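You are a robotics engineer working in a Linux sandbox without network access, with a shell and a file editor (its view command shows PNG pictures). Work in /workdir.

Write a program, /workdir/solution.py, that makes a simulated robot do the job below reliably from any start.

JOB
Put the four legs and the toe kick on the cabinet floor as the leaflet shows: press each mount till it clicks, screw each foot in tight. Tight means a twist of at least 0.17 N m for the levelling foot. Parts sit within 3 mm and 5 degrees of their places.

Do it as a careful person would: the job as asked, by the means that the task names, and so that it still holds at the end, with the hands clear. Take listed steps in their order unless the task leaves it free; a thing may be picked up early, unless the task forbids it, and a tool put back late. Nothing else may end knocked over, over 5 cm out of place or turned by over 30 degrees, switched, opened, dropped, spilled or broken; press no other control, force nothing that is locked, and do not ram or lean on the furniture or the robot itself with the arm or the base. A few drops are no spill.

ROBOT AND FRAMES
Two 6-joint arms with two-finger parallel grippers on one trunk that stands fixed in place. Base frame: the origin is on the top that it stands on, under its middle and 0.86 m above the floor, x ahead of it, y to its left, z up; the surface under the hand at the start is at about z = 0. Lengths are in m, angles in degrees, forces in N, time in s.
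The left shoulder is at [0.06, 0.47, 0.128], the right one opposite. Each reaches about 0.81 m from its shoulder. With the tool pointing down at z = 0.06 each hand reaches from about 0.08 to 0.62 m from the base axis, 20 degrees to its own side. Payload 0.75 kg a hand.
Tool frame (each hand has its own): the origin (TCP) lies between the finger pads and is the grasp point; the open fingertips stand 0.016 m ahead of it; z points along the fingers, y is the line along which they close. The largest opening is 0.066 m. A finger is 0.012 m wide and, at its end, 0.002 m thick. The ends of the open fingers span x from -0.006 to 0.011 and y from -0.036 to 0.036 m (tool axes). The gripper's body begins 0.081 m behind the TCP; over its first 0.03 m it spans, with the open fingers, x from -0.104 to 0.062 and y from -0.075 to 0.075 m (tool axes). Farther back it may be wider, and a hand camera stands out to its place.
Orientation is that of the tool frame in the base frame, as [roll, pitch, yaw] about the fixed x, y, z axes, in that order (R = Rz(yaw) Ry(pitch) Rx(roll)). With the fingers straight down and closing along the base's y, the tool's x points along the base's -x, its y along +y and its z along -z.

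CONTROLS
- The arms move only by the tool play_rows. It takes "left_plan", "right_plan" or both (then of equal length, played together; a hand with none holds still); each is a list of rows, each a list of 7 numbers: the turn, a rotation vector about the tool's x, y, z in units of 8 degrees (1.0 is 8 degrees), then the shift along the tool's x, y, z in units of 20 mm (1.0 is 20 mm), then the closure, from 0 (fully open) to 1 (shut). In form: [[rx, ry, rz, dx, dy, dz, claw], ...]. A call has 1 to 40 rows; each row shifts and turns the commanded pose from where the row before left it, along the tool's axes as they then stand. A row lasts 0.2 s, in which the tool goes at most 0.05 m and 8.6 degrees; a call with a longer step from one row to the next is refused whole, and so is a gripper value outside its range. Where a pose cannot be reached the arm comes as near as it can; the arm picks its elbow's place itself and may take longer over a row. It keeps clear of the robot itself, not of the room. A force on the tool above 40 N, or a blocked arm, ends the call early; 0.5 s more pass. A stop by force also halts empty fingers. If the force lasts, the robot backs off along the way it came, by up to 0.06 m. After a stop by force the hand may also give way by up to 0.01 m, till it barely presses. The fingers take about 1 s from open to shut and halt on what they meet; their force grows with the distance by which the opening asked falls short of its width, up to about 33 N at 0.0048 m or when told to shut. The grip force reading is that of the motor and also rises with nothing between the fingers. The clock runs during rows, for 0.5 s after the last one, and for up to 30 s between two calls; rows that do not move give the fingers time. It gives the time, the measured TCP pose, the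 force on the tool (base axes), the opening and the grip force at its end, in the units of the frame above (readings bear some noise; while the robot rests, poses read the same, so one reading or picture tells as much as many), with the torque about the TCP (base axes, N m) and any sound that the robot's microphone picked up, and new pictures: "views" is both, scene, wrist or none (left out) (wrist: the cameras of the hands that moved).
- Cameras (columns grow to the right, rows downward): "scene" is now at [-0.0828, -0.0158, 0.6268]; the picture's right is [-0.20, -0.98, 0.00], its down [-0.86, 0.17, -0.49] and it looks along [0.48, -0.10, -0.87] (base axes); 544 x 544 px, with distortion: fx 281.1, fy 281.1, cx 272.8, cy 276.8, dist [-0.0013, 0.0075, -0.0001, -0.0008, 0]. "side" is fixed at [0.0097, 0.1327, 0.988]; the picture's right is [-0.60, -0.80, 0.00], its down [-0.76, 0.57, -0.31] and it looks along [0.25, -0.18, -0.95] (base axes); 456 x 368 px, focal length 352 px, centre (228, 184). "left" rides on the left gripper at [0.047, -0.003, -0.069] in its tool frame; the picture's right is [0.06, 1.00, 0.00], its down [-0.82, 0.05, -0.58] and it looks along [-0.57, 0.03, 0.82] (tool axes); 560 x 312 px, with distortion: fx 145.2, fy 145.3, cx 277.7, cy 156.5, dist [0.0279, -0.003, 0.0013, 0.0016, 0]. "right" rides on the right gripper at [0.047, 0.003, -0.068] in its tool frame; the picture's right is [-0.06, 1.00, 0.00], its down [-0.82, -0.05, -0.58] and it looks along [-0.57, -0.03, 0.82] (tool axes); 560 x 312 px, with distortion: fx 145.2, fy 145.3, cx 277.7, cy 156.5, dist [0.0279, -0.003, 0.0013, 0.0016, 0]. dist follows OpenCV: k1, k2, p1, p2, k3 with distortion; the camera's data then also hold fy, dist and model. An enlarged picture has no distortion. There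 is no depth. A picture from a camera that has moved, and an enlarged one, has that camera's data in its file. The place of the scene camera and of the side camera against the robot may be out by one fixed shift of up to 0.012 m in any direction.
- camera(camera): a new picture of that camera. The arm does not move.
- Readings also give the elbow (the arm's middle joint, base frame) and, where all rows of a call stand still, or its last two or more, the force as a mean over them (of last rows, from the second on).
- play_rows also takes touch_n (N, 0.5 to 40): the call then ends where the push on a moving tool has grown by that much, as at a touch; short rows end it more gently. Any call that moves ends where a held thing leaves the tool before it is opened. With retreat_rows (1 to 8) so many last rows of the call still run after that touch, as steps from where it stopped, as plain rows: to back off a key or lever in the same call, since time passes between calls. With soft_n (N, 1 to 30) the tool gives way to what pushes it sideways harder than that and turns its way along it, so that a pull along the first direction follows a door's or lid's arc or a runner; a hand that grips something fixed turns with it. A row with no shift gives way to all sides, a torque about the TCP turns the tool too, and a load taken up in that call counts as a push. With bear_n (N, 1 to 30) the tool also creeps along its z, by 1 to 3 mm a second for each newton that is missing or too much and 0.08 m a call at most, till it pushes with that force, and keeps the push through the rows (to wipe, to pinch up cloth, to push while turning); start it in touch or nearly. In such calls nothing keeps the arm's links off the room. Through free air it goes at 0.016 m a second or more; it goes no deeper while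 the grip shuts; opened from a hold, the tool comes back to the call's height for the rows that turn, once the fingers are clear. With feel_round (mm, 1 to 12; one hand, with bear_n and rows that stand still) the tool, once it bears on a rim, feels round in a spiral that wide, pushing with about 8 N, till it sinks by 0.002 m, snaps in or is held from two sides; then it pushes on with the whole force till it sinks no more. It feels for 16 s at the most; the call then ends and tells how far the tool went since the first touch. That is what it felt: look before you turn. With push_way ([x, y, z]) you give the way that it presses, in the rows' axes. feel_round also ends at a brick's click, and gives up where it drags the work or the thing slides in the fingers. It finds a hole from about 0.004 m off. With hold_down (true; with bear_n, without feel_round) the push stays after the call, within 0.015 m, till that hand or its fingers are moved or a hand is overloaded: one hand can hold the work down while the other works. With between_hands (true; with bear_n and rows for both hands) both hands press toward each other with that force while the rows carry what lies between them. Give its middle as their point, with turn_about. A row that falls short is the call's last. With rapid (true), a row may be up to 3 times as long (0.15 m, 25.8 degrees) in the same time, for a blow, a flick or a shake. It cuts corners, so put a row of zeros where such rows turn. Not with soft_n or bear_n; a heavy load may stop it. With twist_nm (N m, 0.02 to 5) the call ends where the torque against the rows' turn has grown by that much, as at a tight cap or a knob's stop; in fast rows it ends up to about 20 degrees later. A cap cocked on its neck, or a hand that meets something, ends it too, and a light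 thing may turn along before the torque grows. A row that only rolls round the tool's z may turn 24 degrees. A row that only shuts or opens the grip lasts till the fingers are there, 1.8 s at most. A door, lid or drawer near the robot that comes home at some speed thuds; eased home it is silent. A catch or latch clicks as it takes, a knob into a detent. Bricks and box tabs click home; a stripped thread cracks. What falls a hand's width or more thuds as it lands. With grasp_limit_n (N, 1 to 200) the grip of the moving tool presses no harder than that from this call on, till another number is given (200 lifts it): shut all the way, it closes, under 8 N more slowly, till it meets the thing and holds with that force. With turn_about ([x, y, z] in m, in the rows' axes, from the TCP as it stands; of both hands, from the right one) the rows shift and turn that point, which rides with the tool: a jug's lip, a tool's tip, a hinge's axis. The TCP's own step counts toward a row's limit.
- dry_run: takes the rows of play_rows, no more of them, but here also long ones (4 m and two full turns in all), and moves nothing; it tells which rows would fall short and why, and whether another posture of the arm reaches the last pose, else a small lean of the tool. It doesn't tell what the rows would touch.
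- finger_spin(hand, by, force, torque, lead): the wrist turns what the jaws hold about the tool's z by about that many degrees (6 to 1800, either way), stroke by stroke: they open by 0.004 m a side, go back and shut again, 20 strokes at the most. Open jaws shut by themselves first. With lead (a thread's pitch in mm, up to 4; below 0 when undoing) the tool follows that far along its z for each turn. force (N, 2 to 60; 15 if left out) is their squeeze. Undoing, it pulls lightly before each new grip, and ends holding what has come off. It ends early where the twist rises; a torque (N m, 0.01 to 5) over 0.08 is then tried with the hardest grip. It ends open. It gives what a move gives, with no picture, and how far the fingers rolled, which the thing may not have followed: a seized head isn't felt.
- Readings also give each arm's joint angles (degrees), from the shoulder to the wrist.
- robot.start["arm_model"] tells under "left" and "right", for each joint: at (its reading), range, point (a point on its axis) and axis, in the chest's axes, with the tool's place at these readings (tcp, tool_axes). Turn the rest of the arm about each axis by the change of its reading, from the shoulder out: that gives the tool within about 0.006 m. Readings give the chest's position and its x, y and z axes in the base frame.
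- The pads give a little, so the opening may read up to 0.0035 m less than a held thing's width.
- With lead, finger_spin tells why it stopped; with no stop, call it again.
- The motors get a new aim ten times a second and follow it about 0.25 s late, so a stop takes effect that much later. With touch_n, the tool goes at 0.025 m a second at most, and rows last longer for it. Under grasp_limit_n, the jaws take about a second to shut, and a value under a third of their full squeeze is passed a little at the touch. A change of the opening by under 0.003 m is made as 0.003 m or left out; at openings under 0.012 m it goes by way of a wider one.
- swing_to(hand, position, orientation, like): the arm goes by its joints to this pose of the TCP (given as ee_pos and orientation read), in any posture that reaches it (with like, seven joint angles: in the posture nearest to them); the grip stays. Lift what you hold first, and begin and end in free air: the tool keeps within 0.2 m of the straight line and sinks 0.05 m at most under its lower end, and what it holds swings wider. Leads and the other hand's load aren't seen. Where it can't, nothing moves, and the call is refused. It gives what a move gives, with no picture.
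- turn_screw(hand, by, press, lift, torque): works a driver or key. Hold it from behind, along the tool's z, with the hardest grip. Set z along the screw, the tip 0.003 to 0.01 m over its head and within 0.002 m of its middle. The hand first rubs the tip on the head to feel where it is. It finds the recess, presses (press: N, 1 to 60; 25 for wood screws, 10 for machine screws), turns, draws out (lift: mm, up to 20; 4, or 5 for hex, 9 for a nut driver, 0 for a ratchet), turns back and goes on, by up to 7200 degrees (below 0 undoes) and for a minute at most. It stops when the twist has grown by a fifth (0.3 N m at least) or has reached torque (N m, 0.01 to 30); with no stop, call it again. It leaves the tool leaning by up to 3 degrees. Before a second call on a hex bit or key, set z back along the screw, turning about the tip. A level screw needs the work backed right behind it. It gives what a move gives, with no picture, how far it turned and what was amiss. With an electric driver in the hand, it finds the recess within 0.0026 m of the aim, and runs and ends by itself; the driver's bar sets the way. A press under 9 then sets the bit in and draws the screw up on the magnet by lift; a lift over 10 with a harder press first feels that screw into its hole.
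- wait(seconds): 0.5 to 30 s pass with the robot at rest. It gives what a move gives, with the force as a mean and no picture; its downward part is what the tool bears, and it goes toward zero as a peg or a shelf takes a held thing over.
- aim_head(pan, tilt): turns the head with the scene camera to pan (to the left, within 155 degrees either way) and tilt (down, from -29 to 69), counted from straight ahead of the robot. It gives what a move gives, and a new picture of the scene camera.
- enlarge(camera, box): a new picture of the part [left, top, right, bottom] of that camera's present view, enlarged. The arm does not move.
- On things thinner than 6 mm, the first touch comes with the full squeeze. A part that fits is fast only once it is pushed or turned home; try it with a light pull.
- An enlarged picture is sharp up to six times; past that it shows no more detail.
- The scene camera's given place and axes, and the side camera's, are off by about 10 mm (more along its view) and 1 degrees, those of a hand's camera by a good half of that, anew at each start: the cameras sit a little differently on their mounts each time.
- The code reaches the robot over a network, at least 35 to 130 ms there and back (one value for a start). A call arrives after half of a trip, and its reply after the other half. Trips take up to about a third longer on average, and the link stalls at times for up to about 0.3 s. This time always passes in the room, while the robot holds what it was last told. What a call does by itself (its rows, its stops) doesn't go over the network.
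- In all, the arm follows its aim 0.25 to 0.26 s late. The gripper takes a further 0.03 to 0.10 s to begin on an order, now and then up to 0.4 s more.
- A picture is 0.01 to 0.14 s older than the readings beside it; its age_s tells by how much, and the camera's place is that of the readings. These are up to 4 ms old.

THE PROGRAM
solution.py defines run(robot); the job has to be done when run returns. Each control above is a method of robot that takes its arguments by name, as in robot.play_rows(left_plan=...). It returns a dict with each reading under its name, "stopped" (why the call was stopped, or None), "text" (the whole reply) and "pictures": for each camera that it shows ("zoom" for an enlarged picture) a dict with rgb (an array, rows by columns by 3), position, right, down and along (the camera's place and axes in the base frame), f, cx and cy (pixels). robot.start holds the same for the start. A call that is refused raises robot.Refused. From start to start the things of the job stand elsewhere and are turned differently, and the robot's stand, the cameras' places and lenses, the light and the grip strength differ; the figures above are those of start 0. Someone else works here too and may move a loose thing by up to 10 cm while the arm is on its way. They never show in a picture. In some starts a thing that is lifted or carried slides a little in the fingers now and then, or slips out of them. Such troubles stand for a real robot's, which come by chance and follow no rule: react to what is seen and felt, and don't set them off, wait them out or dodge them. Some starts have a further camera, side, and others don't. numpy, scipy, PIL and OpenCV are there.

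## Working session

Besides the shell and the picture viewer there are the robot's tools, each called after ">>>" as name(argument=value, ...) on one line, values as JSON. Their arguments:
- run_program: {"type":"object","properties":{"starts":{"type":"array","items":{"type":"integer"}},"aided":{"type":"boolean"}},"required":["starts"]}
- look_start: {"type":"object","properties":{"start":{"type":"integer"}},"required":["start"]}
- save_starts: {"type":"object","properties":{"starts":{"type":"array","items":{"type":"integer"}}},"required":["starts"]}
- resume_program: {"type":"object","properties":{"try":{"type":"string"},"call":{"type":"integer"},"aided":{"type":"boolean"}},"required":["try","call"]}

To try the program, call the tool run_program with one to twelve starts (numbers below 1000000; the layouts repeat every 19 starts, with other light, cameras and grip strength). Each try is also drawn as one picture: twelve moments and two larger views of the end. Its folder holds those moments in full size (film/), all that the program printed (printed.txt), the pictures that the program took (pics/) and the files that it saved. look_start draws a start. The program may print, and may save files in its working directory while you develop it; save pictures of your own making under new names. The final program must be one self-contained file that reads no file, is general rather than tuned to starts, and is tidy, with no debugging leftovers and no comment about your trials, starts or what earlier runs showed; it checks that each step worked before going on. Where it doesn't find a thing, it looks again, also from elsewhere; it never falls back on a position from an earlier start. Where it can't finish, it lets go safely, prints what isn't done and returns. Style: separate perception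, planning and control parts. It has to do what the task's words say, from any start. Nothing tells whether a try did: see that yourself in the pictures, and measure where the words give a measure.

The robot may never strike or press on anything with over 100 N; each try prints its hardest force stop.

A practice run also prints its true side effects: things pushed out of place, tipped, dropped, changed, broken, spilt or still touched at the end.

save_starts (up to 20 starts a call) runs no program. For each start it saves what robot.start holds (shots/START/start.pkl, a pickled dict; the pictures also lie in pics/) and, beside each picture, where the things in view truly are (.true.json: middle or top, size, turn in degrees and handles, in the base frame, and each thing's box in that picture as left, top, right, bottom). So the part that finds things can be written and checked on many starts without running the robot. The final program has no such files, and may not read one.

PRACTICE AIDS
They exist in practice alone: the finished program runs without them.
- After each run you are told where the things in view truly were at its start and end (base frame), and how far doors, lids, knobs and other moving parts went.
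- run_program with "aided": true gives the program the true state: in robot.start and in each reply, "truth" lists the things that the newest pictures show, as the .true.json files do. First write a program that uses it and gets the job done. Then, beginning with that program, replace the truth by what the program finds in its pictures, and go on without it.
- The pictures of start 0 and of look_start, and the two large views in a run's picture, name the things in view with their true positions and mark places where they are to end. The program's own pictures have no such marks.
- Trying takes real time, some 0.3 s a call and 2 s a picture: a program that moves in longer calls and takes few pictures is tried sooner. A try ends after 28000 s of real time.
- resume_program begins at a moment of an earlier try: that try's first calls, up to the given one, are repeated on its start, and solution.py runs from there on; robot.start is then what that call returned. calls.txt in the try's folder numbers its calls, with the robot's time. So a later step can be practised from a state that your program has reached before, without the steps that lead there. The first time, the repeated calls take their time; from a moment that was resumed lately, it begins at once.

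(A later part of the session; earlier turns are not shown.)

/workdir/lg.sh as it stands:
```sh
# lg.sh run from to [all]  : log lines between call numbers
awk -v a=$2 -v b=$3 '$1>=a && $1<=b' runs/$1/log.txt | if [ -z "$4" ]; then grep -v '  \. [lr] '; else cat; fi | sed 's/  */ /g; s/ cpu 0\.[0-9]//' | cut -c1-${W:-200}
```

```bash
cd /workdir && n=$(grep "TROUBLE the left arm did" runs/034_start37/log.txt | head -1 | awk '{print $1}'); W=130 sh lg.sh 034_start37 $((n-45)) $((n+1)) all | grep -v -E "relax|push|LOC"
```

```text
 101 146.1 . l 3 [256.2 283.8 75.1] 0.4° q6 -39 F [ 0. -1.1 3.1] tz 0.05 gap 61.8 
 102 147.3 . l 3 [256.5 281.5 64.6] 0.4° q6 -39 F [ 0. -1.6 4. ] tz 0.03 gap 61.8 
 103 148.5 . l 3 [256.8 282.9 53.8] 0.2° q6 -39 F [ 0.4 -1.3 3.5] tz 0.14 gap 61.8 
 104 149.5 . l 2 [257.2 282.9 53.8] 0.3° q6 -39 F [ 4.5 -2.7 0.3] tz -0.04 gap 61.8 
 105 150.5 . l 2 [255.4 283.2 52.6] 0.3° q6 -39 F [ 5.1 -4.7 -1.8] tz -0.08 gap 61.8 
 106 151.6 . l 2 [254.1 281.5 51.5] 0.6° q6 -40 F [-4.1 3.5 -1. ] tz -0.12 gap 61.8 
 107 152.6 . l 2 [255. 282. 51.8] 0.8° q6 -40 F [-3.8 3.7 -0.2] tz -0.05 gap 61.8 
 107 152.6 grip 0 
 108 154.3 . l 1 [256.6 283. 51.6] 0.7° q6 -39 F [-3.9 4.2 0.2] tz -0.07 gap 38.0 
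 108 154.3 work_loose left mount@[256. 283. 34.]/0° 
 109 155.5 . l 3 [256.9 283.5 69. ] 0.5° q6 -40 F [-0.1 0.5 -5.6] tz -0.04 gap 38.0 
 109 155.5 withdraw left [0.0, 0.0, 0.045] 
 110 157.3 . l 6 [257. 283.6 113.2] 0.6° q6 -40 F [ 0.5 0.7 -4. ] tz -0.03 gap 38.0 
 111 157.3 == STEP mount home 1 placed 1
 111 157.3 deliver left [mount1 mount2] 
 111 157.3 plan put Move(0.6 left [390.2 188.7 57.7]/0°/-179 62 mount1)
 111 157.3 insert left Move(0.6 left [390.2 188.7 57.7]/0°/-179 62 mount1) 
 111 157.3 line_up left mount1 [390.2 188.7 57.7]/0°/-179 
 112 160.5 . l 11 [423.2 188.8 83.7] 0.7° q6 -36 F [-8.1 6.5 -1.6] tz 0.1 gap 38.0 
 116 162.9 . l 5 [391.1 190.3 81.2] 0.6° q6 -39 F [ 1.5 -0.9 2. ] tz -0.13 gap 38.0 
 117 162.9 approach [391. 188.9 71. ]/0°/-179 [0.0, 0.0, 0.012] 2 0.0006 
 118 164.1 . l 2 [392.1 190.2 75.1] 0.5° q6 -39 F [-1.7 1.4 1.5] tz -0.11 gap 38.0 
 119 165.1 . l 2 [390.4 187.7 72.1] 0.7° q6 -39 F [0.6 1.2 2.4] tz -0.03 gap 38.0 
 120 166.1 . l 2 [390.4 187.6 71.6] 0.7° q6 -39 F [ 4.6 -4.9 -0.5] tz 0.0 gap 38.0 
 121 167.1 . l 2 [390.2 187.7 71.6] 0.7° q6 -39 F [ 3. -1.6 -1.8] tz -0.12 gap 38.0 
 122 168.1 . l 2 [390.2 187.8 71.6] 0.8° q6 -39 F [ 4.1 -4.3 -0.3] tz -0.05 gap 38.0 
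 123 169.1 . l 2 [391.7 189.7 71.4] 0.8° q6 -39 F [ 5.7 -5.6 -0.4] tz -0.03 gap 38.0 
 124 170.1 . l 2 [391.6 189.8 71.4] 0.9° q6 -39 F [ 4.9 -4.6 -1.3] tz -0.14 gap 38.0 
 124 170.1 press [391. 188.9 56.5]/0°/-179 27 None 
 125 171.1 . l 2 [390.7 188.8 67.9] 0.4° q6 -40 F [ 2. -0.4 1.6] tz 0.0 gap 38.0 
 126 172.1 . l 2 [390.9 188.7 64.5] 0.4° q6 -40 F [ 1.6 -0.6 3. ] tz 0.04 gap 38.0 
 127 173.1 . l 2 [390.6 188.9 61.1] 0.4° q6 -40 F [ 1.4 -1.2 2.9] tz 0.06 gap 37.8 
 128 174.1 . l 2 [390.6 188.7 58.8] 0.4° q6 -40 F [0.2 0.5 7.2] tz 0.06 gap 37.8 
 129 175.1 . l 2 [390.8 188.6 58.6] 0.4° q6 -40 F [ 0.2 -0.9 11.9] tz 0.07 gap 37.8 
 130 176.1 . l 2 [390.9 188.6 58.5] 0.4° q6 -39 F [-4.6 4.1 13.1] tz -0.08 gap 37.8 
 131 177.1 . l 2 [390.9 188.5 58.5] 0.4° q6 -39 F [-0.2 0.8 19.3] tz -0.05 gap 37.8 
 132 178.1 . l 2 [390.9 188.5 58.4] 0.4° q6 -39 F [-0.1 0.3 19.5] tz -0.04 gap 37.8 
 133 179.1 . l 2 [391.1 188.1 58. ] 0.4° q6 -39 F [ 0.3 0.2 22.8] tz -0.05 gap 37.8 
 134 180.1 . l 2 [390.9 188.3 57.1] 0.4° q6 -39 F [ 2.3 -3. 26.3] tz 0.03 gap 37.8 snap
 135 181.1 . l 2 [390.9 188.3 57.4] 0.3° q6 -39 F [-7. 5.1 -4.7] tz 0.11 gap 37.8 
 136 181.1 let_go left 0.062 
 137 182.3 . l 2 [390.9 188.3 57.4] 0.3° q6 -39 F [-0.6 0.6 -3.3] tz 0.07 gap 37.8 
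 137 182.3 grip 0.062 
 138 183.5 . l 1 [391.5 188.7 57.6] 0.2° q6 -39 F [-1.7 1.6 -1.2] tz 0.1 gap 61.8 
 138 183.5 withdraw left [0.0, -0.0, 0.055] 
 139 185.5 . l 7 [393.4 188. 113.2] 0.3° q6 -39 F [ 0.6 1.5 -4.4] tz -0.03 gap 61.8 
 139 185.5 check_seat left mount1 
 141 185.5 == STEP mount home 2 placed 2
 141 185.5 pick [mount@[ 193. -100. 26.]/113°] [] 
 141 185.5 plan pick Move(10.0 left [171.9 -97.3 27.8]/43°/170 62 [mount@[ 193. -100. 26.]/113° mount@[-14. 0. 16.]/109°]) cpu 4.9
 141 185.5 plan end_view Move(0.3 right [ 265.3 -100.9 114.1]/24°/-46 None None)
 142 194.9 . l 17 [249.8 440.5 276.8] 3.8° q6 0 F [ 3.4 -2.9 4.3] tz 0.1 gap 61.8 
 143 200.5 . r 25 [ 265.5 -101.1 108.3] 25.7° q6 -76 F [-4.4 -7.9 -0.7] tz -0.11 gap 66.0 
 144 200.5 HUNT mount share 0.85/94 at [192.2 -99.8 22.7] tilt 113.1 d [-1.1 0. -3.1] cpu 2.0 TRUE [ 183. -118. 25.] tilt 111 yaw 
 144 200.5 plan pick Move(11.0 left [170.8 -97.6 24.7]/43°/-10 62 [mount@[ 192. -100. 23.]/113° mount@[14. 0. 16.]/109°]) cpu 5.0
 145 213.2 . r 25 [ 250.5 -402.3 279. ] 2.8° q6 -2 F [3.6 1.6 4.4] tz 0.14 gap 66.0 
 146 221.2 . l 38 [162.9 -92.6 54.6] 43.3° q6 89 F [2.3 9.6 0.5] tz 0.08 gap 61.8 left hand out of reach, approached as far as the
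 146 221.2 !! TROUBLE the left arm did not get where it should
 146 221.2 back_off 
 147 222.3 . l 2 [163.1 -92.5 54.8] 43.4° q6 89 F [ 1.4 14.5 0.3] tz 0.03 gap 61.8 
 147 222.3 withdraw left [-0.034, 0.0, 0.036] 
```

```bash
cd /workdir && n=$(grep "TROUBLE the foot is not in the f" runs/034_start37/log.txt | head -1 | awk '{print $1}'); W=150 sh lg.sh 034_start37 $((n-27)) $((n)) all | grep -v -E "relax|push"; echo; n=$(grep "work_loose right foot@\[ 4[789]" runs/034_start53/log.txt | head -1 | awk '{print $1}'); W=120 sh lg.sh 034_start53 $n $((n+13)) all | grep -v -E "relax|push|LOC"
```

```text
 956 1295.7 . r 2 [388.4 -21.6 136.7] 1.2° q6 -163 F [7.4 9.1 5.7] tz -0.07 gap 49.9 
 956 1295.7 grip 0.066 
 957 1297.1 . r 1 [388.8 -21.2 135.8] 1.3° q6 -163 F [6.5 7.1 2.6] tz -0.04 gap 65.9 
 958 1298.2 . r 2 [388.4 -22.5 135.6] 1.0° q6 -165 F [-3.6 -6. -2.3] tz -0.1 gap 65.9 
 959 1298.2 LOC at_placed foot share 0.73/83 at [385.9 -23.8 114.4] tilt 0.5 d [-0.4 1.3 0. ] 0.5° TRUE [377. -41. 114.] tilt 0 yaw 139.0 err [ 8.9 17
 959 1298.2 withdraw right [0.0, 0.0, 0.05] 
 960 1300.4 . r 7 [388.7 -22.2 186.9] 1.3° q6 -165 F [ -8.5 -11.3 -4.6] tz -0.1 gap 65.9 
 960 1300.4 check_seat right foot0 
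 961 1300.4 LOC at_panel panel share 0.83/94 at [333.2 71.1 32.5] tilt 0.1 d [0.7 0.8 0.5] 0.1° TRUE [323. 54. 23.] tilt 0 yaw -85.0 err [10.2 17.1 0.
 962 1300.4 LOC at_placed foot share 0.75/88 at [386.4 -23.5 114.6] tilt 0.5 d [-0.8 0.6 0.6] 0.4° TRUE [377. -41. 114.] tilt 0 yaw 139.0 err [ 9.4 17
 962 1300.4 == STEP foot home 12 placed 12
 962 1300.4 pick [foot@[522. 375. 30.]/2°] [foot3] 
 962 1300.4 plan pick Move(2.2 left [521.7 376.3 52.5]/2°/49 66 [foot@[522. 375. 30.]/2° foot@[ 0. 0. 22.]/179°])
 963 1310.2 . r 40 [ 257.3 -401.3 280. ] 3.0° q6 -4 F [3.3 1.1 3.8] tz 0.09 gap 65.9 
 964 1311.3 . r 3 [ 255. -403.2 278.3] 2.8° q6 -2 F [3.9 0.8 2.6] tz 0.1 gap 65.9 
 965 1317.0 . l 25 [518.9 377.1 127.6] 2.6° q6 122 F [-10. 1. -0.8] tz 0.06 gap 66.0 
 966 1317.0 LOC at_loose foot share 0.87/99 at [518.7 375.1 30.8] tilt 0.2 d [-3.5 -0.2 0.3] 0.2° TRUE [512. 357. 32.] tilt 2 yaw -78.0 err [ 6.7 18.1
 966 1317.0 plan pick Move(1.6 left [518.7 375.2 52.8]/0°/139 66 [foot@[519. 375. 31.]/0° foot@[ 0. 0. 22.]/179°])
 967 1322.2 . l 19 [521.1 377.9 130.9] 0.4° q6 31 F [-10.9 2.8 -2.4] tz -0.1 gap 66.0 
 968 1322.2 LOC at_loose foot share 0.79/88 at [518.9 374.7 30.9] tilt 0.2 d [ 0.2 -0.5 0.1] 0.2° TRUE [512. 357. 32.] tilt 2 yaw -78.0 err [ 6.9 17.7
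 968 1322.2 plan pick Move(1.5 left [518.9 374.7 52.9]/0°/139 66 [foot@[519. 375. 31.]/0° foot@[ 0. 0. 22.]/179°])
 969 1324.4 . l 4 [517.3 374.2 87.1] 0.7° q6 30 F [ 1.2 -0.2 2.8] tz -0.09 gap 66.0 
 970 1324.4 LOC at_loose foot share 0.81/92 at [519.1 374. 31.5] tilt 0.2 d [ 0.3 -0.6 0.6] 0.2° TRUE [512. 357. 32.] tilt 2 yaw -78.0 err [ 7.1 17. -
 970 1324.4 close_in left [519.1 374.1 53.5]/0°/139 
 970 1324.4 approach [519.1 374.1 53.5]/0°/139 [-0.0, 0.0, 0.035] 3 0.001 
 971 1325.8 . l 3 [519.2 375. 77.2] 0.4° q6 30 F [2.4 1.4 3.5] tz -0.01 gap 66.0 
 972 1327.0 . l 3 [518.6 371.8 65.8] 0.5° q6 31 F [1.5 0.4 3.2] tz 0.08 gap 66.0 
 973 1328.2 . l 3 [518.8 374.9 53.1] 0.2° q6 31 F [ 1.3 -1.5 3.3] tz 0.1 gap 66.0 
 973 1328.2 grip 0 
 974 1329.9 . l 1 [518.5 375.1 51.7] 0.3° q6 31 F [-1.8 0.1 2.1] tz 0.04 gap 50.0 
 974 1329.9 work_loose left foot@[518. 375. 30.]/0° 
 975 1331.1 . l 3 [513.5 377.6 55.5] 2.2° q6 31 F [ -6.9 1.4 -17.8] tz 0.07 gap 50.0 
 976 1332.1 . l 2 [512.8 378.2 52.1] 2.7° q6 31 F [-3.1 -0.3 -3.1] tz 0.04 gap 50.0 
 977 1333.7 . l 5 [513. 378. 53.1] 2.8° q6 31 F [ -7.9 0.9 -17.3] tz 0.11 gap 50.0 
 978 1337.3 . l 15 [516.8 378.3 57.6] 1.8° q6 -13 F [ 9.7 -0.4 -12.2] tz -0.02 gap 50.4 
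 979 1338.3 . l 2 [516.8 378.3 57.6] 1.9° q6 -14 F [-3.8 -1.1 -1.1] tz 0.33 gap 50.4 
 980 1340.0 . l 5 [516.8 378.4 58. ] 2.1° q6 -14 F [ -5.3 1.3 -16.2] tz 0.38 gap 50.4 
 981 1342.2 . l 15 [527.3 378.8 71.5] 0.3° q6 21 F [ 1.1 -0.6 0.2] tz -0.05 gap 0.0 stopped in row 7 (left hand): the held thing left the tool; the co
 982 1343.2 . l 2 [527.3 378.8 71.5] 0.3° q6 21 F [ 0.3 -0.2 0.1] tz -0.07 gap 0.0 
 982 1343.2 withdraw left [0.0, 0.0, 0.045] 
 983 1345.0 . l 6 [526.6 379.7 113.5] 0.5° q6 21 F [-0.5 0.6 -4.9] tz -0.1 gap 0.0 
 983 1345.0 !! TROUBLE the foot is not in the fingers
 983 1345.0 back_off 

 601 714.9 . r 1 [ 497.3 -308.7 51.6] 6.8° q6 -132 F [-1. -1.2 2. ] tz -0.07 gap 50.4 
 601 714.9 work_loose right foot@[ 495. -308. 30.]/6° 
 602 716.0 . r 3 [ 495.2 -308.4 52. ] 0.4° q6 -129 F [11.7 5.7 -4.3] tz -0.29 gap 50.1 
 603 717.3 . r 3 [ 489.1 -311.5 53.9] 2.0° q6 -129 F [ 1.8 1.8 -18.1] tz -0.29 gap 50.4 
 604 718.2 . r 2 [ 488.9 -311.4 54.1] 2.1° q6 -129 F [ 0.6 3.4 -1.1] tz -0.3 gap 50.4 
 605 719.8 . r 5 [ 488.6 -311.5 54.5] 2.1° q6 -128 F [ 4.4 2.2 -10.8] tz -0.25 gap 50.4 
 606 722.9 . r 13 [ 494.9 -312.2 56.8] 1.3° q6 -166 F [ 2.8 2.9 -13.4] tz -0.4 gap 50.1 
 607 723.9 . r 2 [ 495.5 -311.6 56.8] 1.3° q6 -166 F [ 1.7 1. -4. ] tz 0.05 gap 50.1 
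 608 725.5 . r 5 [ 495.8 -312. 58.6] 1.4° q6 -166 F [-5.2 -1. -5.9] tz -0.05 gap 50.1 
 609 729.0 . r 15 [ 495.2 -311.8 71.6] 0.8° q6 -77 F [ 6.7 2.6 -2. ] tz 0.09 gap 50.1 
 610 730.0 . r 2 [ 494.6 -313.1 71.7] 0.5° q6 -77 F [1.7 0.1 0.3] tz 0.02 gap 50.1 
 611 731.5 . r 5 [ 498.3 -312. 81.2] 1.8° q6 -77 F [ 0. 1.4 -3.7] tz -0.02 gap 50.1 
 612 734.9 . r 14 [ 503.1 -305.6 89.2] 2.5° q6 -161 F [-7.6 -2.2 -1.2] tz -0.12 gap 50.1 
 613 735.9 . r 2 [ 503.3 -306.6 88.7] 2.3° q6 -161 F [5.6 1.8 1.2] tz -0.01 gap 50.1 
 613 735.9 withdraw right [0.0, 0.0, 0.045] 
 614 737.6 . r 6 [ 501.8 -307.9 130.2] 2.0° q6 -161 F [ 0.3 -0.1 -4.8] tz 0.08 gap 50.1 
```

```bash
cd /workdir && for r in 034_start37 034_start56; do echo $r; grep -E "LOC at_loose foot.*TRUE \[ ?(4[6-9]|5).\. +3|TROUBLE|SEARCH|work_loose left foot" runs/$r/log.txt | awk '$1>780' | sed 's/  */ /g; s/cpu [0-9.]*//; s/share.*TRUE/TRUE/; s/SEARCH.*TRUE/panel/; s/err.*//' | uniq -f2 | cut -c1-110; done
```

```text
034_start37
 974 1329.9 work_loose left foot@[518. 375. 30.]/0° 
 983 1345.0 !! TROUBLE the foot is not in the fingers
 995 1352.7 panel [319. 55. 23.] tilt 0 yaw -84.0 
1004 1370.3 work_loose left foot@[512. 378. 31.]/0° 
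1013 1385.4 !! TROUBLE the foot is not in the fingers
1025 1393.1 panel [315. 57. 23.] tilt 0 yaw -83.0 
1027 1401.2 LOC at_loose foot TRUE [495. 364. 35.] tilt 3 yaw -56.0 
1038 1417.3 work_loose left foot@[504. 382. 34.]/0° 
1044 1427.5 !! TROUBLE the foot is not in the fingers
1056 1435.4 panel [312. 57. 23.] tilt 0 yaw -83.0 
1058 1443.4 LOC at_loose foot TRUE [490. 367. 36.] tilt 4 yaw -51.0 
1068 1455.5 work_loose left foot@[498. 384. 33.]/4° 
1078 1471.7 !! TROUBLE the foot is not in the fingers
1090 1479.2 panel [314. 57. 23.] tilt 0 yaw -83.0 
1092 1487.4 LOC at_loose foot TRUE [492. 366. 39.] tilt 6 yaw -33.0 
1092 1487.4 !! TROUBLE the foot is not where it seemed to be
1104 1495.6 panel [314. 57. 23.] tilt 0 yaw -83.0 
1108 1510.1 LOC at_loose foot TRUE [492. 366. 39.] tilt 6 yaw -33.0 
1118 1522.5 work_loose left foot@[499. 384. 37.]/0° 
1124 1532.6 !! TROUBLE the foot is not in the fingers
1136 1540.9 panel [310. 58. 23.] tilt 0 yaw -82.0 
1140 1569.3 LOC at_loose foot TRUE [491. 368. 42.] tilt 24 yaw -38.0 
1140 1569.3 !! TROUBLE the foot is not where it seemed to be
1152 1580.2 panel [310. 58. 23.] tilt 0 yaw -82.0 
1156 1605.6 LOC at_loose foot TRUE [491. 368. 42.] tilt 24 yaw -38.0 
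1162 1613.5 work_loose left foot@[498. 386. 40.]/23° 
1274 1771.8 panel [311. 57. 23.] tilt 0 yaw -82.0 
034_start56
 954 1247.0 work_loose left foot@[509. 340. 29.]/0° 
 963 1261.5 !! TROUBLE the foot is not in the fingers
 975 1269.2 panel [325. 58. 23.] tilt 0 yaw -83.0 
 985 1286.8 work_loose left foot@[503. 343. 30.]/0° 
 994 1301.8 !! TROUBLE the foot is not in the fingers
1006 1309.5 panel [321. 59. 23.] tilt 0 yaw -82.0 
1008 1318.0 LOC at_loose foot TRUE [498. 363. 35.] tilt 3 yaw -35.0 
1014 1325.5 work_loose left foot@[495. 347. 34.]/0° 
1020 1335.4 !! TROUBLE the foot is not in the fingers
1032 1343.1 panel [322. 59. 23.] tilt 0 yaw -83.0 
1034 1351.0 LOC at_loose foot TRUE [499. 362. 35.] tilt 3 yaw -29.0 
1044 1366.3 work_loose left foot@[496. 346. 31.]/0° 
1053 1382.0 !! TROUBLE the foot is not in the fingers
1065 1389.7 panel [318. 60. 23.] tilt 0 yaw -82.0 
1067 1397.3 LOC at_loose foot TRUE [490. 366. 36.] tilt 4 yaw -11.0 
1078 1410.1 work_loose left foot@[488. 349. 34.]/3° 
1088 1426.6 !! TROUBLE the foot is not in the fingers
1100 1434.1 panel [315. 61. 23.] tilt 0 yaw -81.0 
1102 1441.8 LOC at_loose foot TRUE [485. 369. 39.] tilt 5 yaw -7.0 
1102 1441.8 !! TROUBLE the foot is not where it seemed to be
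1114 1449.7 panel [315. 61. 23.] tilt 0 yaw -81.0 
1118 1468.6 LOC at_loose foot TRUE [485. 369. 39.] tilt 5 yaw -7.0 
1127 1479.7 work_loose left foot@[481. 352. 36.]/6° 
1144 1508.8 !! TROUBLE the seat of the foot cannot be made out
1156 1518.9 panel [310. 62. 23.] tilt 0 yaw -80.0 
1160 1526.2 !! TROUBLE the foot cannot be made out in the hand
1172 1535.6 panel [310. 62. 23.] tilt 0 yaw -80.0 
1298 1699.7 panel [311. 62. 23.] tilt 0 yaw -80.0 
```

```bash
cd /workdir && n=$(grep "TROUBLE the foot is not in the f" runs/034_start37/log.txt | tail -1 | awk '{print $1}'); W=120 sh lg.sh 034_start37 $((n-14)) $((n)) all | grep -v -E "relax|push|LOC"; python pp.py 034_start37 965 1130 4 .6
```

```text
1110 1512.7 close_in left [499.6 383.2 59.6]/0°/-153 
1110 1512.7 approach [499.6 383.2 59.6]/0°/-153 [-0.0, 0.0, 0.035] 3 0.001 
1111 1514.3 . l 3 [497.7 382. 81.3] 0.4° q6 -36 F [ 1.8 -0.8 3.5] tz 0.06 gap 66.0 
1112 1515.5 . l 3 [499.1 384. 70.9] 0.2° q6 -36 F [ 2.2 -0.9 3.1] tz -0.13 gap 66.0 
1113 1516.7 . l 3 [499.1 382.1 59.7] 0.3° q6 -36 F [ 2.4 -0.2 2.1] tz -0.1 gap 66.0 
1114 1517.7 . l 2 [500.2 381.9 58.6] 0.5° q6 -36 F [-1.1 0.1 1.6] tz -0.02 gap 66.0 
1115 1518.7 . l 2 [498.7 382.8 56.7] 0.3° q6 -36 F [ 8.7 -2.2 -0.7] tz -0.02 gap 66.0 
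1116 1519.7 . l 2 [499.3 383.2 57.1] 0.4° q6 -36 F [ 4.2 -1.6 -2.4] tz -0.05 gap 66.0 
1117 1520.7 . l 2 [499.1 383.4 58.4] 0.4° q6 -36 F [ 2.9 -0.7 -3.4] tz -0.03 gap 66.0 
1117 1520.7 grip 0 
1118 1522.5 . l 1 [498.7 384.1 58.8] 0.4° q6 -36 F [ 2.7 -1.4 -0.3] tz 0.0 gap 50.6 
1118 1522.5 work_loose left foot@[499. 384. 37.]/0° 
1119 1523.7 . l 3 [492. 387.7 59.9] 2.3° q6 -36 F [ -6.2 1.9 -15.4] tz 0.14 gap 50.6 
1120 1524.7 . l 2 [492.2 387.8 59. ] 2.2° q6 -37 F [-3.7 0.8 -0.2] tz 0.02 gap 50.6 
1121 1526.3 . l 5 [491.7 388. 58.9] 2.4° q6 -37 F [ -2.2 1.6 -13.9] tz 0.22 gap 50.6 
1122 1529.9 . l 15 [488.3 372. 62.2] 3.1° q6 -81 F [ 3.7 -3.3 -12.1] tz -0.33 gap 42.6 
1123 1531.0 . l 2 [488.3 371.3 63.3] 2.7° q6 -81 F [-3.1 0.1 -3.2] tz -0.27 gap 41.8 
1123 1531.0 withdraw left [0.0, 0.0, 0.045] 
1124 1532.6 . l 6 [488.9 367.1 85.4] 2.9° q6 -81 F [ 4.5 -1.1 0.2] tz 0.03 gap 0.0 stopped in row 3 (left hand): the hel
1124 1532.6 !! TROUBLE the foot is not in the fingers
1124 1532.6 back_off 
20
```

View /workdir/view/a.png

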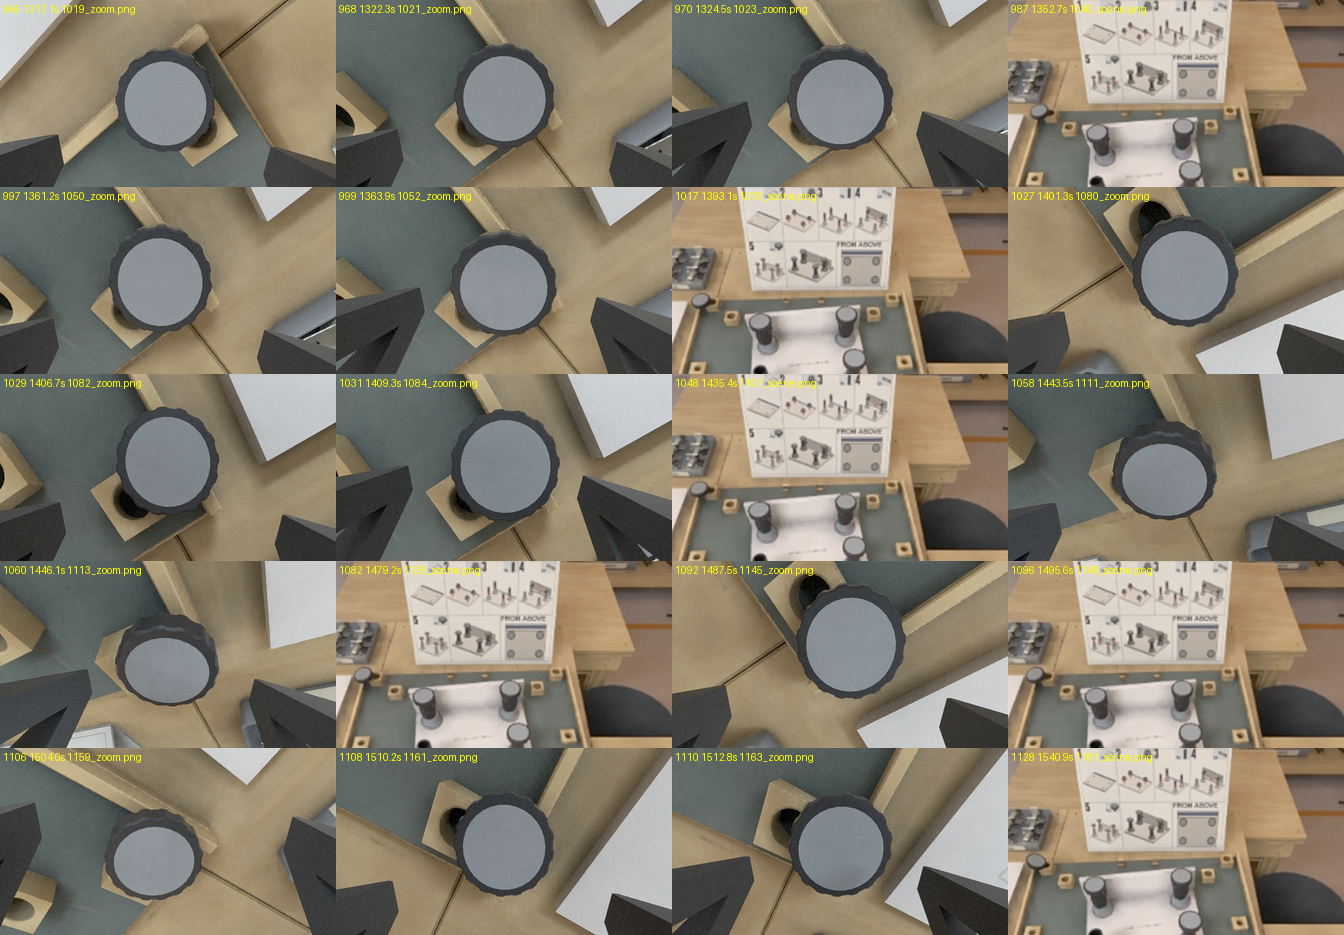

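```bash
cd /workdir && t(){ for n in $(grep "TROUBLE $2" runs/034_start$1/log.txt | awk '{print $1}' | uniq | head -${5:-1}); do echo "--- $1 $n"; W=175 sh lg.sh 034_start$1 $((n-$3)) $n $4 | grep -v -E "relax|push|back_off|TROUBLE|SEAT|lacks"; done; }; t 26 "the foot is not where" 3 "" 2; t 56 "the seat of the mount" 4;  t 56 "the seat of the foot" 4; t 56 "the foot cannot be made" 4; t 22 "the hand met" 9 all; t 28 "the foot is not in its" 1; t 37 "the foot is not where" 1 "" 2
```

```text
--- 26 651
 649 787.7 LOC at_loose foot share 0.70/81 at [ 486.2 -265. 31.9] tilt 0.2 d [1.2 1.3 1.1] 0.2° TRUE [ 482. -264. 31.] tilt 4 yaw 6.0 err [ 4.2 -1. 0.9]
 649 787.7 LOC at_loose foot share 0.84/95 at [ 487. -265. 31.5] tilt 4.8 d [2. 1.3 0.7] 1.3° TRUE [ 482. -264. 31.] tilt 4 yaw 6.0 err [ 5. -1. 0.5]
 649 787.7 plan pick Move(0.7 right [ 485.1 -265. 53.4]/4°/-179 66 [foot@[ 487. -265. 32.]/4° foot@[ 0. 0. 22.]/179°])
 651 789.8 LOC at_loose foot share 0.28/32 at [ 494.5 -258.9 31.4] tilt 0.0 d [ 7.6 6. -0.1] 0.0° TRUE [ 448. -252. 37.] tilt 163 yaw 78.0 err [46.5 -6.9 -5.6]
 651 789.8 LOC at_loose foot share 0.30/34 at [ 492.7 -266.7 38.4] tilt 5.3 d [ 5.8 -1.7 6.9] 1.7° TRUE [ 448. -252. 37.] tilt 163 yaw 78.0 err [ 44.7 -14.7 1.4]
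--- 26 812
 809 1033.0 withdraw right [0.019, -0.035, 0.038] 
 810 1034.9 == STEP foot home 12 placed 12
 810 1034.9 pick [foot@[ 328. -188. 40.]/84°] [foot2] 
 810 1034.9 plan pick Move(8.0 right [ 320.1 -179.7 51. ]/15°/-64 66 [foot@[ 328. -188. 40.]/84° foot@[10. 0. 13.]/99°]) cpu 7.7
 810 1034.9 plan end_view Move(0.8 right [ 358.4 -254.3 128.2]/16°/-38 None None)
 812 1045.5 HUNT foot share 0.61/64 at [ 321. -189. 38.3] tilt 90.5 d [-6.7 -0.8 -1.2] cpu 13.3 TRUE [ 319. -191. 40.] tilt 90 yaw -152.0 err [ 2. 2. -1.7]
--- 56 114
 111 158.4 LOC in_hand mount share 0.86/91 at [244.9 250.2 94.9] tilt 0.4 d [-0.7 -0.6 0.1] 0.6° TRUE [247. 265. 96.] tilt 0 yaw -90.0 err [ -2.1 -14.8 -1.1]
 111 158.4 == STEP mount home 1 placed 1
 111 158.4 deliver left [mount1 mount2] 
 111 158.4 plan put Move(0.5 left [377.7 155.5 58.4]/0°/-179 62 mount1)
 111 158.4 insert left Move(0.5 left [377.7 155.5 58.4]/0°/-179 62 mount1) 
 111 158.4 line_up left mount1 [377.7 155.5 58.4]/0°/-179 
 114 161.5 LOC at_panel panel share 0.59/36 at [332. 53.9 31.5] tilt 0.0 d [-1. -0.6 -0.5] 0.0° TRUE [338. 70. 23.] tilt 0 yaw -89.0 err [ -6. -16.1 -0.5]
--- 56 1144
1141 1503.0 LOC in_hand foot share 0.29/30 at [477.5 368.6 120. ] tilt 2.9 d [-1.4 5.6 -1.1] 1.0° TRUE [479. 387. 121.] tilt 7 yaw 14.0 err [ -1.5 -18.4 -1. ]
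1141 1503.0 LOC in_hand foot share 0.50/51 at [475.6 368.4 120.2] tilt 1.3 d [-3.2 5.5 -0.9] 1.6° TRUE [479. 387. 121.] tilt 7 yaw 14.0 err [ -3.4 -18.6 -0.8]
1141 1503.0 == STEP foot home 12 placed 12
1141 1503.0 deliver left [foot3] 
1141 1503.0 plan put Move(0.2 left [216.9 132.3 136. ]/0°/53 66 foot3)
1141 1503.0 insert left Move(0.2 left [216.9 132.3 136. ]/0°/53 66 foot3) 
1141 1503.0 line_up left foot3 [216.9 132.3 136. ]/0°/53 
1143 1508.8 LOC at_panel panel share 0.56/22 at [305.1 47.9 32.3] tilt 0.0 d [-5.2 2.2 0.3] 0.0° TRUE [310. 62. 23.] tilt 0 yaw -80.0 err [ -4.9 -14.1 0.3]
1144 1508.8 LOC at_placed tube share 0.31/27 at [215.2 132.7 77. ] tilt 1.1 d [-1.4 0.4 -0.1] 1.1° TRUE [214. 147. 78.] tilt 0 yaw 46.0 err [ 1.2 -14.3 -1. ]
1144 1508.8 LOC at_placed tube share 0.36/32 at [213.2 133.4 77.3] tilt 5.0 d [-3.5 1.1 0.2] 5.0° TRUE [214. 147. 78.] tilt 0 yaw 46.0 err [ -0.8 -13.6 -0.7]
--- 56 1160
1156 1518.9 LOC panel_in panel share 0.86/85 at [305.5 47.2 32. ] tilt 0.0 d [-4.8 1.5 -0. ] 0.0° TRUE [310. 62. 23.] tilt 0 yaw -80.0 err [ -4.5 -14.8 -0. ]
1156 1518.9 SEARCH panel [305.5 47.2 32. ]/179°/-80 TRUE [310. 62. 23.] tilt 0 yaw -80.0 err [ -4.5 -14.8 0. ]
1156 1518.9 == STEP foot home 12 placed 12
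1156 1518.9 deliver left [foot3] 
1156 1518.9 plan put Move(0.7 left [210.6 132.3 136. ]/0°/129 66 foot3)
1156 1518.9 insert left Move(0.7 left [210.6 132.3 136. ]/0°/129 66 foot3) 
1156 1518.9 line_up left foot3 [210.6 132.3 136. ]/0°/129 
1158 1526.2 LOC at_panel panel share 0.84/54 at [305.2 47.6 32.3] tilt 0.0 d [-0.3 0.4 0.3] 0.0° TRUE [310. 62. 23.] tilt 0 yaw -80.0 err [ -4.8 -14.4 0.3]
1159 1526.2 LOC at_placed tube share 0.63/68 at [210.2 132.8 77.5] tilt 0.1 d [0.2 0.1 0.2] 0.1° TRUE [214. 147. 78.] tilt 0 yaw 46.0 err [ -3.8 -14.2 -0.5]
1159 1526.2 LOC at_placed tube share 0.63/68 at [210.1 132.8 77.6] tilt 0.1 d [0.1 0.1 0.2] 0.1° TRUE [214. 147. 78.] tilt 0 yaw 46.0 err [ -3.9 -14.2 -0.4]
1160 1526.2 LOC in_hand foot share 0.33/35 at [192. 96.2 146.2] tilt 1.3 d [-3.2 4.9 -1.3] 0.8° TRUE [194. 111. 145.] tilt 5 yaw 34.0 err [ -2. -14.8 1.2]
1160 1526.2 LOC in_hand foot share 0.47/48 at [190.4 95.5 146.5] tilt 1.1 d [-4.8 4.1 -1. ] 1.7° TRUE [194. 111. 145.] tilt 5 yaw 34.0 err [ -3.6 -15.5 1.5]
--- 22 422
 414 459.3 LOC panel_in panel share 1.00/180 at [279.6 69.8 32. ] tilt 0.0 d [-0.7 -0.3 -0. ] 0.0° TRUE [291. 60. 23.] tilt 0 yaw -90.0 err [-11.4 9.8 -0. ]
 414 459.3 SEARCH panel [279.6 69.8 32. ]/179°/-90 TRUE [291. 60. 23.] tilt 0 yaw -90.0 err [-11.4 9.8 0. ]
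 414 459.3 toe kick@[435. 69. 54.]/1° q 1.03 TRUE [462. 60. 54.] tilt 0 yaw -90.0 err [-12.1 8.6 0.1]
 414 459.3 foot@[464. 327. 30.]/0° q 0.71 TRUE [473. 318. 32.] tilt 0 yaw -90.0 err [-8.8 9.3 -1.7]
 414 459.3 foot@[ 408. -128. 30.]/1° q 0.62 TRUE [ 419. -137. 32.] tilt 0 yaw -90.0 err [-10.9 8.6 -1.6]
 414 459.3 foot@[413. 269. 32.]/10° q 0.55 TRUE [419. 257. 32.] tilt 0 yaw -90.0 err [-6. 12.3 -0.5]
 414 459.3 foot@[ 508. -186. 21.]/60° q 0.45 TRUE [ 520. -195. 21.] tilt 63 yaw -157.0 err [-11.8 8.7 -0.2]
 414 459.3 == STEP toe kick home 8 placed 8
 414 459.3 pick [toe kick@[435. 69. 54.]/1°] [toe kick0] 
 414 459.3 plan pick Move(1.9 left [471.6 70.4 91.4]/9°/89 34 [toe kick@[435. 69. 54.]/1° toe kick@[ 4. -37. 37.]/169°])
 415 467.7 . l 22 [469.9 82.3 162.9] 9.2° q6 47 F [-9.5 8.8 -3.4] tz 0.03 gap 33.7 
 417 467.7 LOC from_head panel share 1.00/179 at [279.8 69.9 31.6] tilt 0.0 d [ 0.2 0.1 -0.4] 0.0° TRUE [291. 60. 23.] tilt 0 yaw -90.0 err [-11.2 9.9 -0.4]
 417 467.7 LOC at_loose toe kick share 0.85/273 at [436.1 68.9 53. ] tilt 0.4 d [ 0.7 0.2 -0.7] 0.4° TRUE [462. 60. 54.] tilt 0 yaw -90.0 err [-11.4 8.8 -0.9]
 417 467.7 plan pick Move(1.3 left [472.9 70.6 90.1]/10°/89 34 [toe kick@[436. 69. 53.]/0° toe kick@[ 4. -37. 37.]/169°])
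 418 469.8 . l 5 [470.3 78. 118.7] 9.6° q6 48 F [ 15.2 -13.1 3.6] tz 0.09 gap 33.7 
 420 469.8 LOC from_head panel share 1.00/179 at [279.8 69.9 31.6] tilt 0.0 d [ 0.2 0.1 -0.4] 0.0° TRUE [291. 60. 23.] tilt 0 yaw -90.0 err [-11.2 9.8 -0.4]
 420 469.8 LOC at_loose toe kick share 0.85/246 at [436.3 68.9 52.8] tilt 0.5 d [ 0.2 -0. -0.2] 0.5° TRUE [462. 60. 54.] tilt 0 yaw -90.0 err [-11.2 8.8 -1.1]
 420 469.8 close_in left [473.1 70.6 89.8]/10°/89 
 420 469.8 approach [473.1 70.6 89.8]/10°/89 [-0.0, 0.006, 0.034] 3 0.002012 
 421 471.1 . l 2 [471.5 75.3 105.1] 10.2° q6 49 F [12.8 -9.7 3.3] tz 0.06 gap 33.7 
 422 472.2 . l 2 [476.8 72.6 114.3] 10.7° q6 48 F [-4.5 4.8 -0.7] tz 0.03 gap 33.7 
--- 28 964
 964 1278.6 LOC at_placed foot share 0.53/60 at [417.2 175.1 114.6] tilt 1.9 d [-3.5 1.2 0.4] 1.9° TRUE [414. 189. 115.] tilt 2 yaw 18.0 err [ 3.2 -13.9 -0.4]
 964 1278.6 LOC at_placed foot share 0.40/46 at [416. 176.6 110.4] tilt 4.0 d [-4.6 2.6 -3.7] 3.9° TRUE [414. 189. 115.] tilt 2 yaw 18.0 err [ 2. -12.4 -4.6]
--- 37 1092
1092 1487.4 LOC at_loose foot share 0.43/46 at [498.9 385.3 31.2] tilt 0.1 d [-9.5 -3.2 0.6] 0.1° TRUE [492. 366. 39.] tilt 6 yaw -33.0 err [ 6.9 19.3 -7.8]
1092 1487.4 LOC at_loose foot share 0.43/41 at [505.1 384.5 27.1] tilt 11.9 d [-3.3 -3.9 -3.5] 7.8° TRUE [492. 366. 39.] tilt 6 yaw -33.0 err [ 13.1 18.5 -11.9]
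--- 37 1140
1140 1569.3 LOC at_loose foot share 0.33/29 at [544.5 400.3 22.1] tilt 135.7 d [ 3.8 -4.4 3.7] 2.5° TRUE [491. 368. 42.] tilt 24 yaw -38.0 err [ 53.5 32.3 -19.9]
```

```bash
cd /workdir && n=$(grep "TROUBLE the tube does not" runs/034_start28/log.txt | head -1 | awk '{print $1}'); W=140 sh lg.sh 034_start28 $((n-62)) $((n+50)) | grep -v -E "relax|push|back_off|lacks|at_panel|grip|withdraw|let_go|foot|approach|plan"; cat ovs.py
```

```text
 473 626.8 work_loose left tube@[592. 227. 40.]/38° 
 476 629.7 LOC in_hand tube share 0.56/51 at [588.3 228.8 89.6] tilt 38.8 d [-1.3 1. -5.1] 1.0° TRUE [589. 242. 85.] tilt 34 yaw -65.0 err [
 476 629.7 LOC in_hand tube share 0.82/79 at [593.2 227.5 84.9] tilt 34.8 d [ 3.7 -0.4 -9.8] 5.0° TRUE [589. 242. 85.] tilt 34 yaw -65.0 err
 476 629.7 == STEP tube home 7 placed 7
 476 629.7 deliver left [tube1] 
 476 629.7 insert left Move(1.8 left [404.8 40.2 112.6]/45°/-152 52 tube1) 
 476 629.7 line_up left tube1 [404.8 40.2 112.6]/45°/-152 
 479 636.2 LOC at_placed mount share 0.82/75 at [417.9 47.2 40.6] tilt 0.4 d [0.4 0.3 0.1] 0.4° TRUE [416. 61. 40.] tilt 0 yaw -58.0 err [ 1
 480 636.2 LOC in_hand tube share 0.77/74 at [437. 10.2 122.1] tilt 1.2 d [-0.1 -0.1 0. ] 0.2° TRUE [435. 24. 121.] tilt 2 yaw -29.0 err [ 2
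 482 638.7 LOC in_hand tube share 0.77/74 at [415.7 48. 107.8] tilt 1.3 d [-0.4 -0.1 0.1] 0.3° TRUE [414. 62. 107.] tilt 2 yaw -29.0 err [ 1
 488 644.8 press [406. 40.5 112.6]/44°/-152 27 [0.418, 0.047, 0.078] 
 499 654.4 LOC in_hand tube share 0.66/52 at [413.1 46. 88.1] tilt 1.1 d [3.1 1.6 1.8] 4.7° TRUE [412. 60. 88.] tilt 6 yaw -29.0 err [ 1.1 -
 499 654.4 LOC in_hand tube share 0.75/60 at [414.5 46.6 87.8] tilt 3.1 d [4.5 2.2 1.5] 7.0° TRUE [412. 60. 88.] tilt 6 yaw -29.0 err [ 2.5 
 502 659.0 check_seat left tube1 
 504 659.0 LOC at_placed tube share 0.60/70 at [415.8 47. 87.1] tilt 2.4 d [-2.3 -0.3 -0.7] 2.4° TRUE [413. 60. 88.] tilt 5 yaw -29.0 err [ 
 504 659.0 LOC at_placed tube share 0.54/63 at [417.6 47.8 86.3] tilt 0.5 d [-0.5 0.5 -1.5] 0.4° TRUE [413. 60. 88.] tilt 5 yaw -29.0 err [ 
 504 659.0 == STEP tube home 7 placed 8
 504 659.0 press_home tube1 
 505 662.4 check_seat left tube1 
 507 662.4 LOC at_placed tube share 0.94/98 at [414.1 45.9 88.2] tilt 4.0 d [-4.8 -1.3 2. ] 4.0° TRUE [413. 60. 88.] tilt 5 yaw -29.0 err [ 
 509 665.4 close_in left [411.8 47. 147.3]/0°/-136 0.02 
 514 670.2 press [411.8 47. 111.9]/0°/-136 30 [0.41, 0.045, 0.147] 
 533 690.6 check_seat left tube1 
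 535 690.6 LOC at_placed tube share 0.96/102 at [415.4 46.4 86.7] tilt 3.5 d [-3.4 -1.1 -1.2] 3.5° TRUE [413. 61. 86.] tilt 4 yaw -27.0 err 
 535 690.6 !! TROUBLE the tube does not go down
 537 693.0 take_stock tube 
 547 698.8 LOC panel_in panel share 0.99/218 at [318.5 95. 32. ] tilt 0.0 d [-1.1 0.1 -0. ] 0.0° TRUE [317. 108. 23.] tilt 0 yaw 179.0 err [
 547 698.8 SEAT tube@[221. 178. 79.]/0° share 0.95 colour 0.75 sight 0.81 
 547 698.8 SEAT tube@[421. 172. 78.]/0° share 0.85 colour 0.89 sight 0.79 
 547 698.8 SEAT tube@[218. 54. 78.]/0° share 0.94 colour 0.62 sight 0.76 
 547 698.8 SEAT tube@[414. 46. 87.]/3° share 0.80 colour 0.75 sight 0.86 
 547 698.8 SEARCH panel [318.5 95. 32. ]/179°/178 TRUE [317. 108. 23.] tilt 0 yaw 179.0 err [ 1.5 -13. 0. ]
 547 698.8 toe kick@[498. 45. 54.]/1° q 0.99 TRUE [512. 60. 54.] tilt 0 yaw -90.0 err [ 1. -14.7 -0. ]
 547 698.8 == STEP tube home 7 placed 8
 547 698.8 press_home tube1 
 548 706.9 check_seat left tube1 
 550 706.9 LOC at_placed tube share 0.97/105 at [415.1 47.4 86.4] tilt 3.4 d [-3.2 -0.6 -0.5] 3.4° TRUE [413. 61. 86.] tilt 4 yaw -27.0 err 
 552 710.0 close_in left [413.4 44.6 145.6]/0°/133 0.02 
 555 712.9 press [413.4 44.6 112. ]/0°/133 30 [0.412, 0.046, 0.146] 
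 578 737.1 check_seat left tube1 
 580 737.1 LOC at_placed tube share 0.89/94 at [415.9 48.4 79.2] tilt 1.9 d [-2.3 0.2 -7.2] 1.8° TRUE [414. 61. 78.] tilt 2 yaw -38.0 err [ 
 580 737.1 take_stock toe kick 
# ovs.py file.pkl... : overlay of stored fits
import sys,devrun,dev,cv2
from devrun import *
ims=[]
for f in sys.argv[1:]:
    D=load(f)
    if 'picture' in D: continue
    for p in D['pictures']:
        im=overlay(p,[Body(D['shape'],D['pose'])],scale=1.4); ims+= [cv2.resize(p.rgb,im.shape[1::-1]),im]
dev.tile(ims,4)
```

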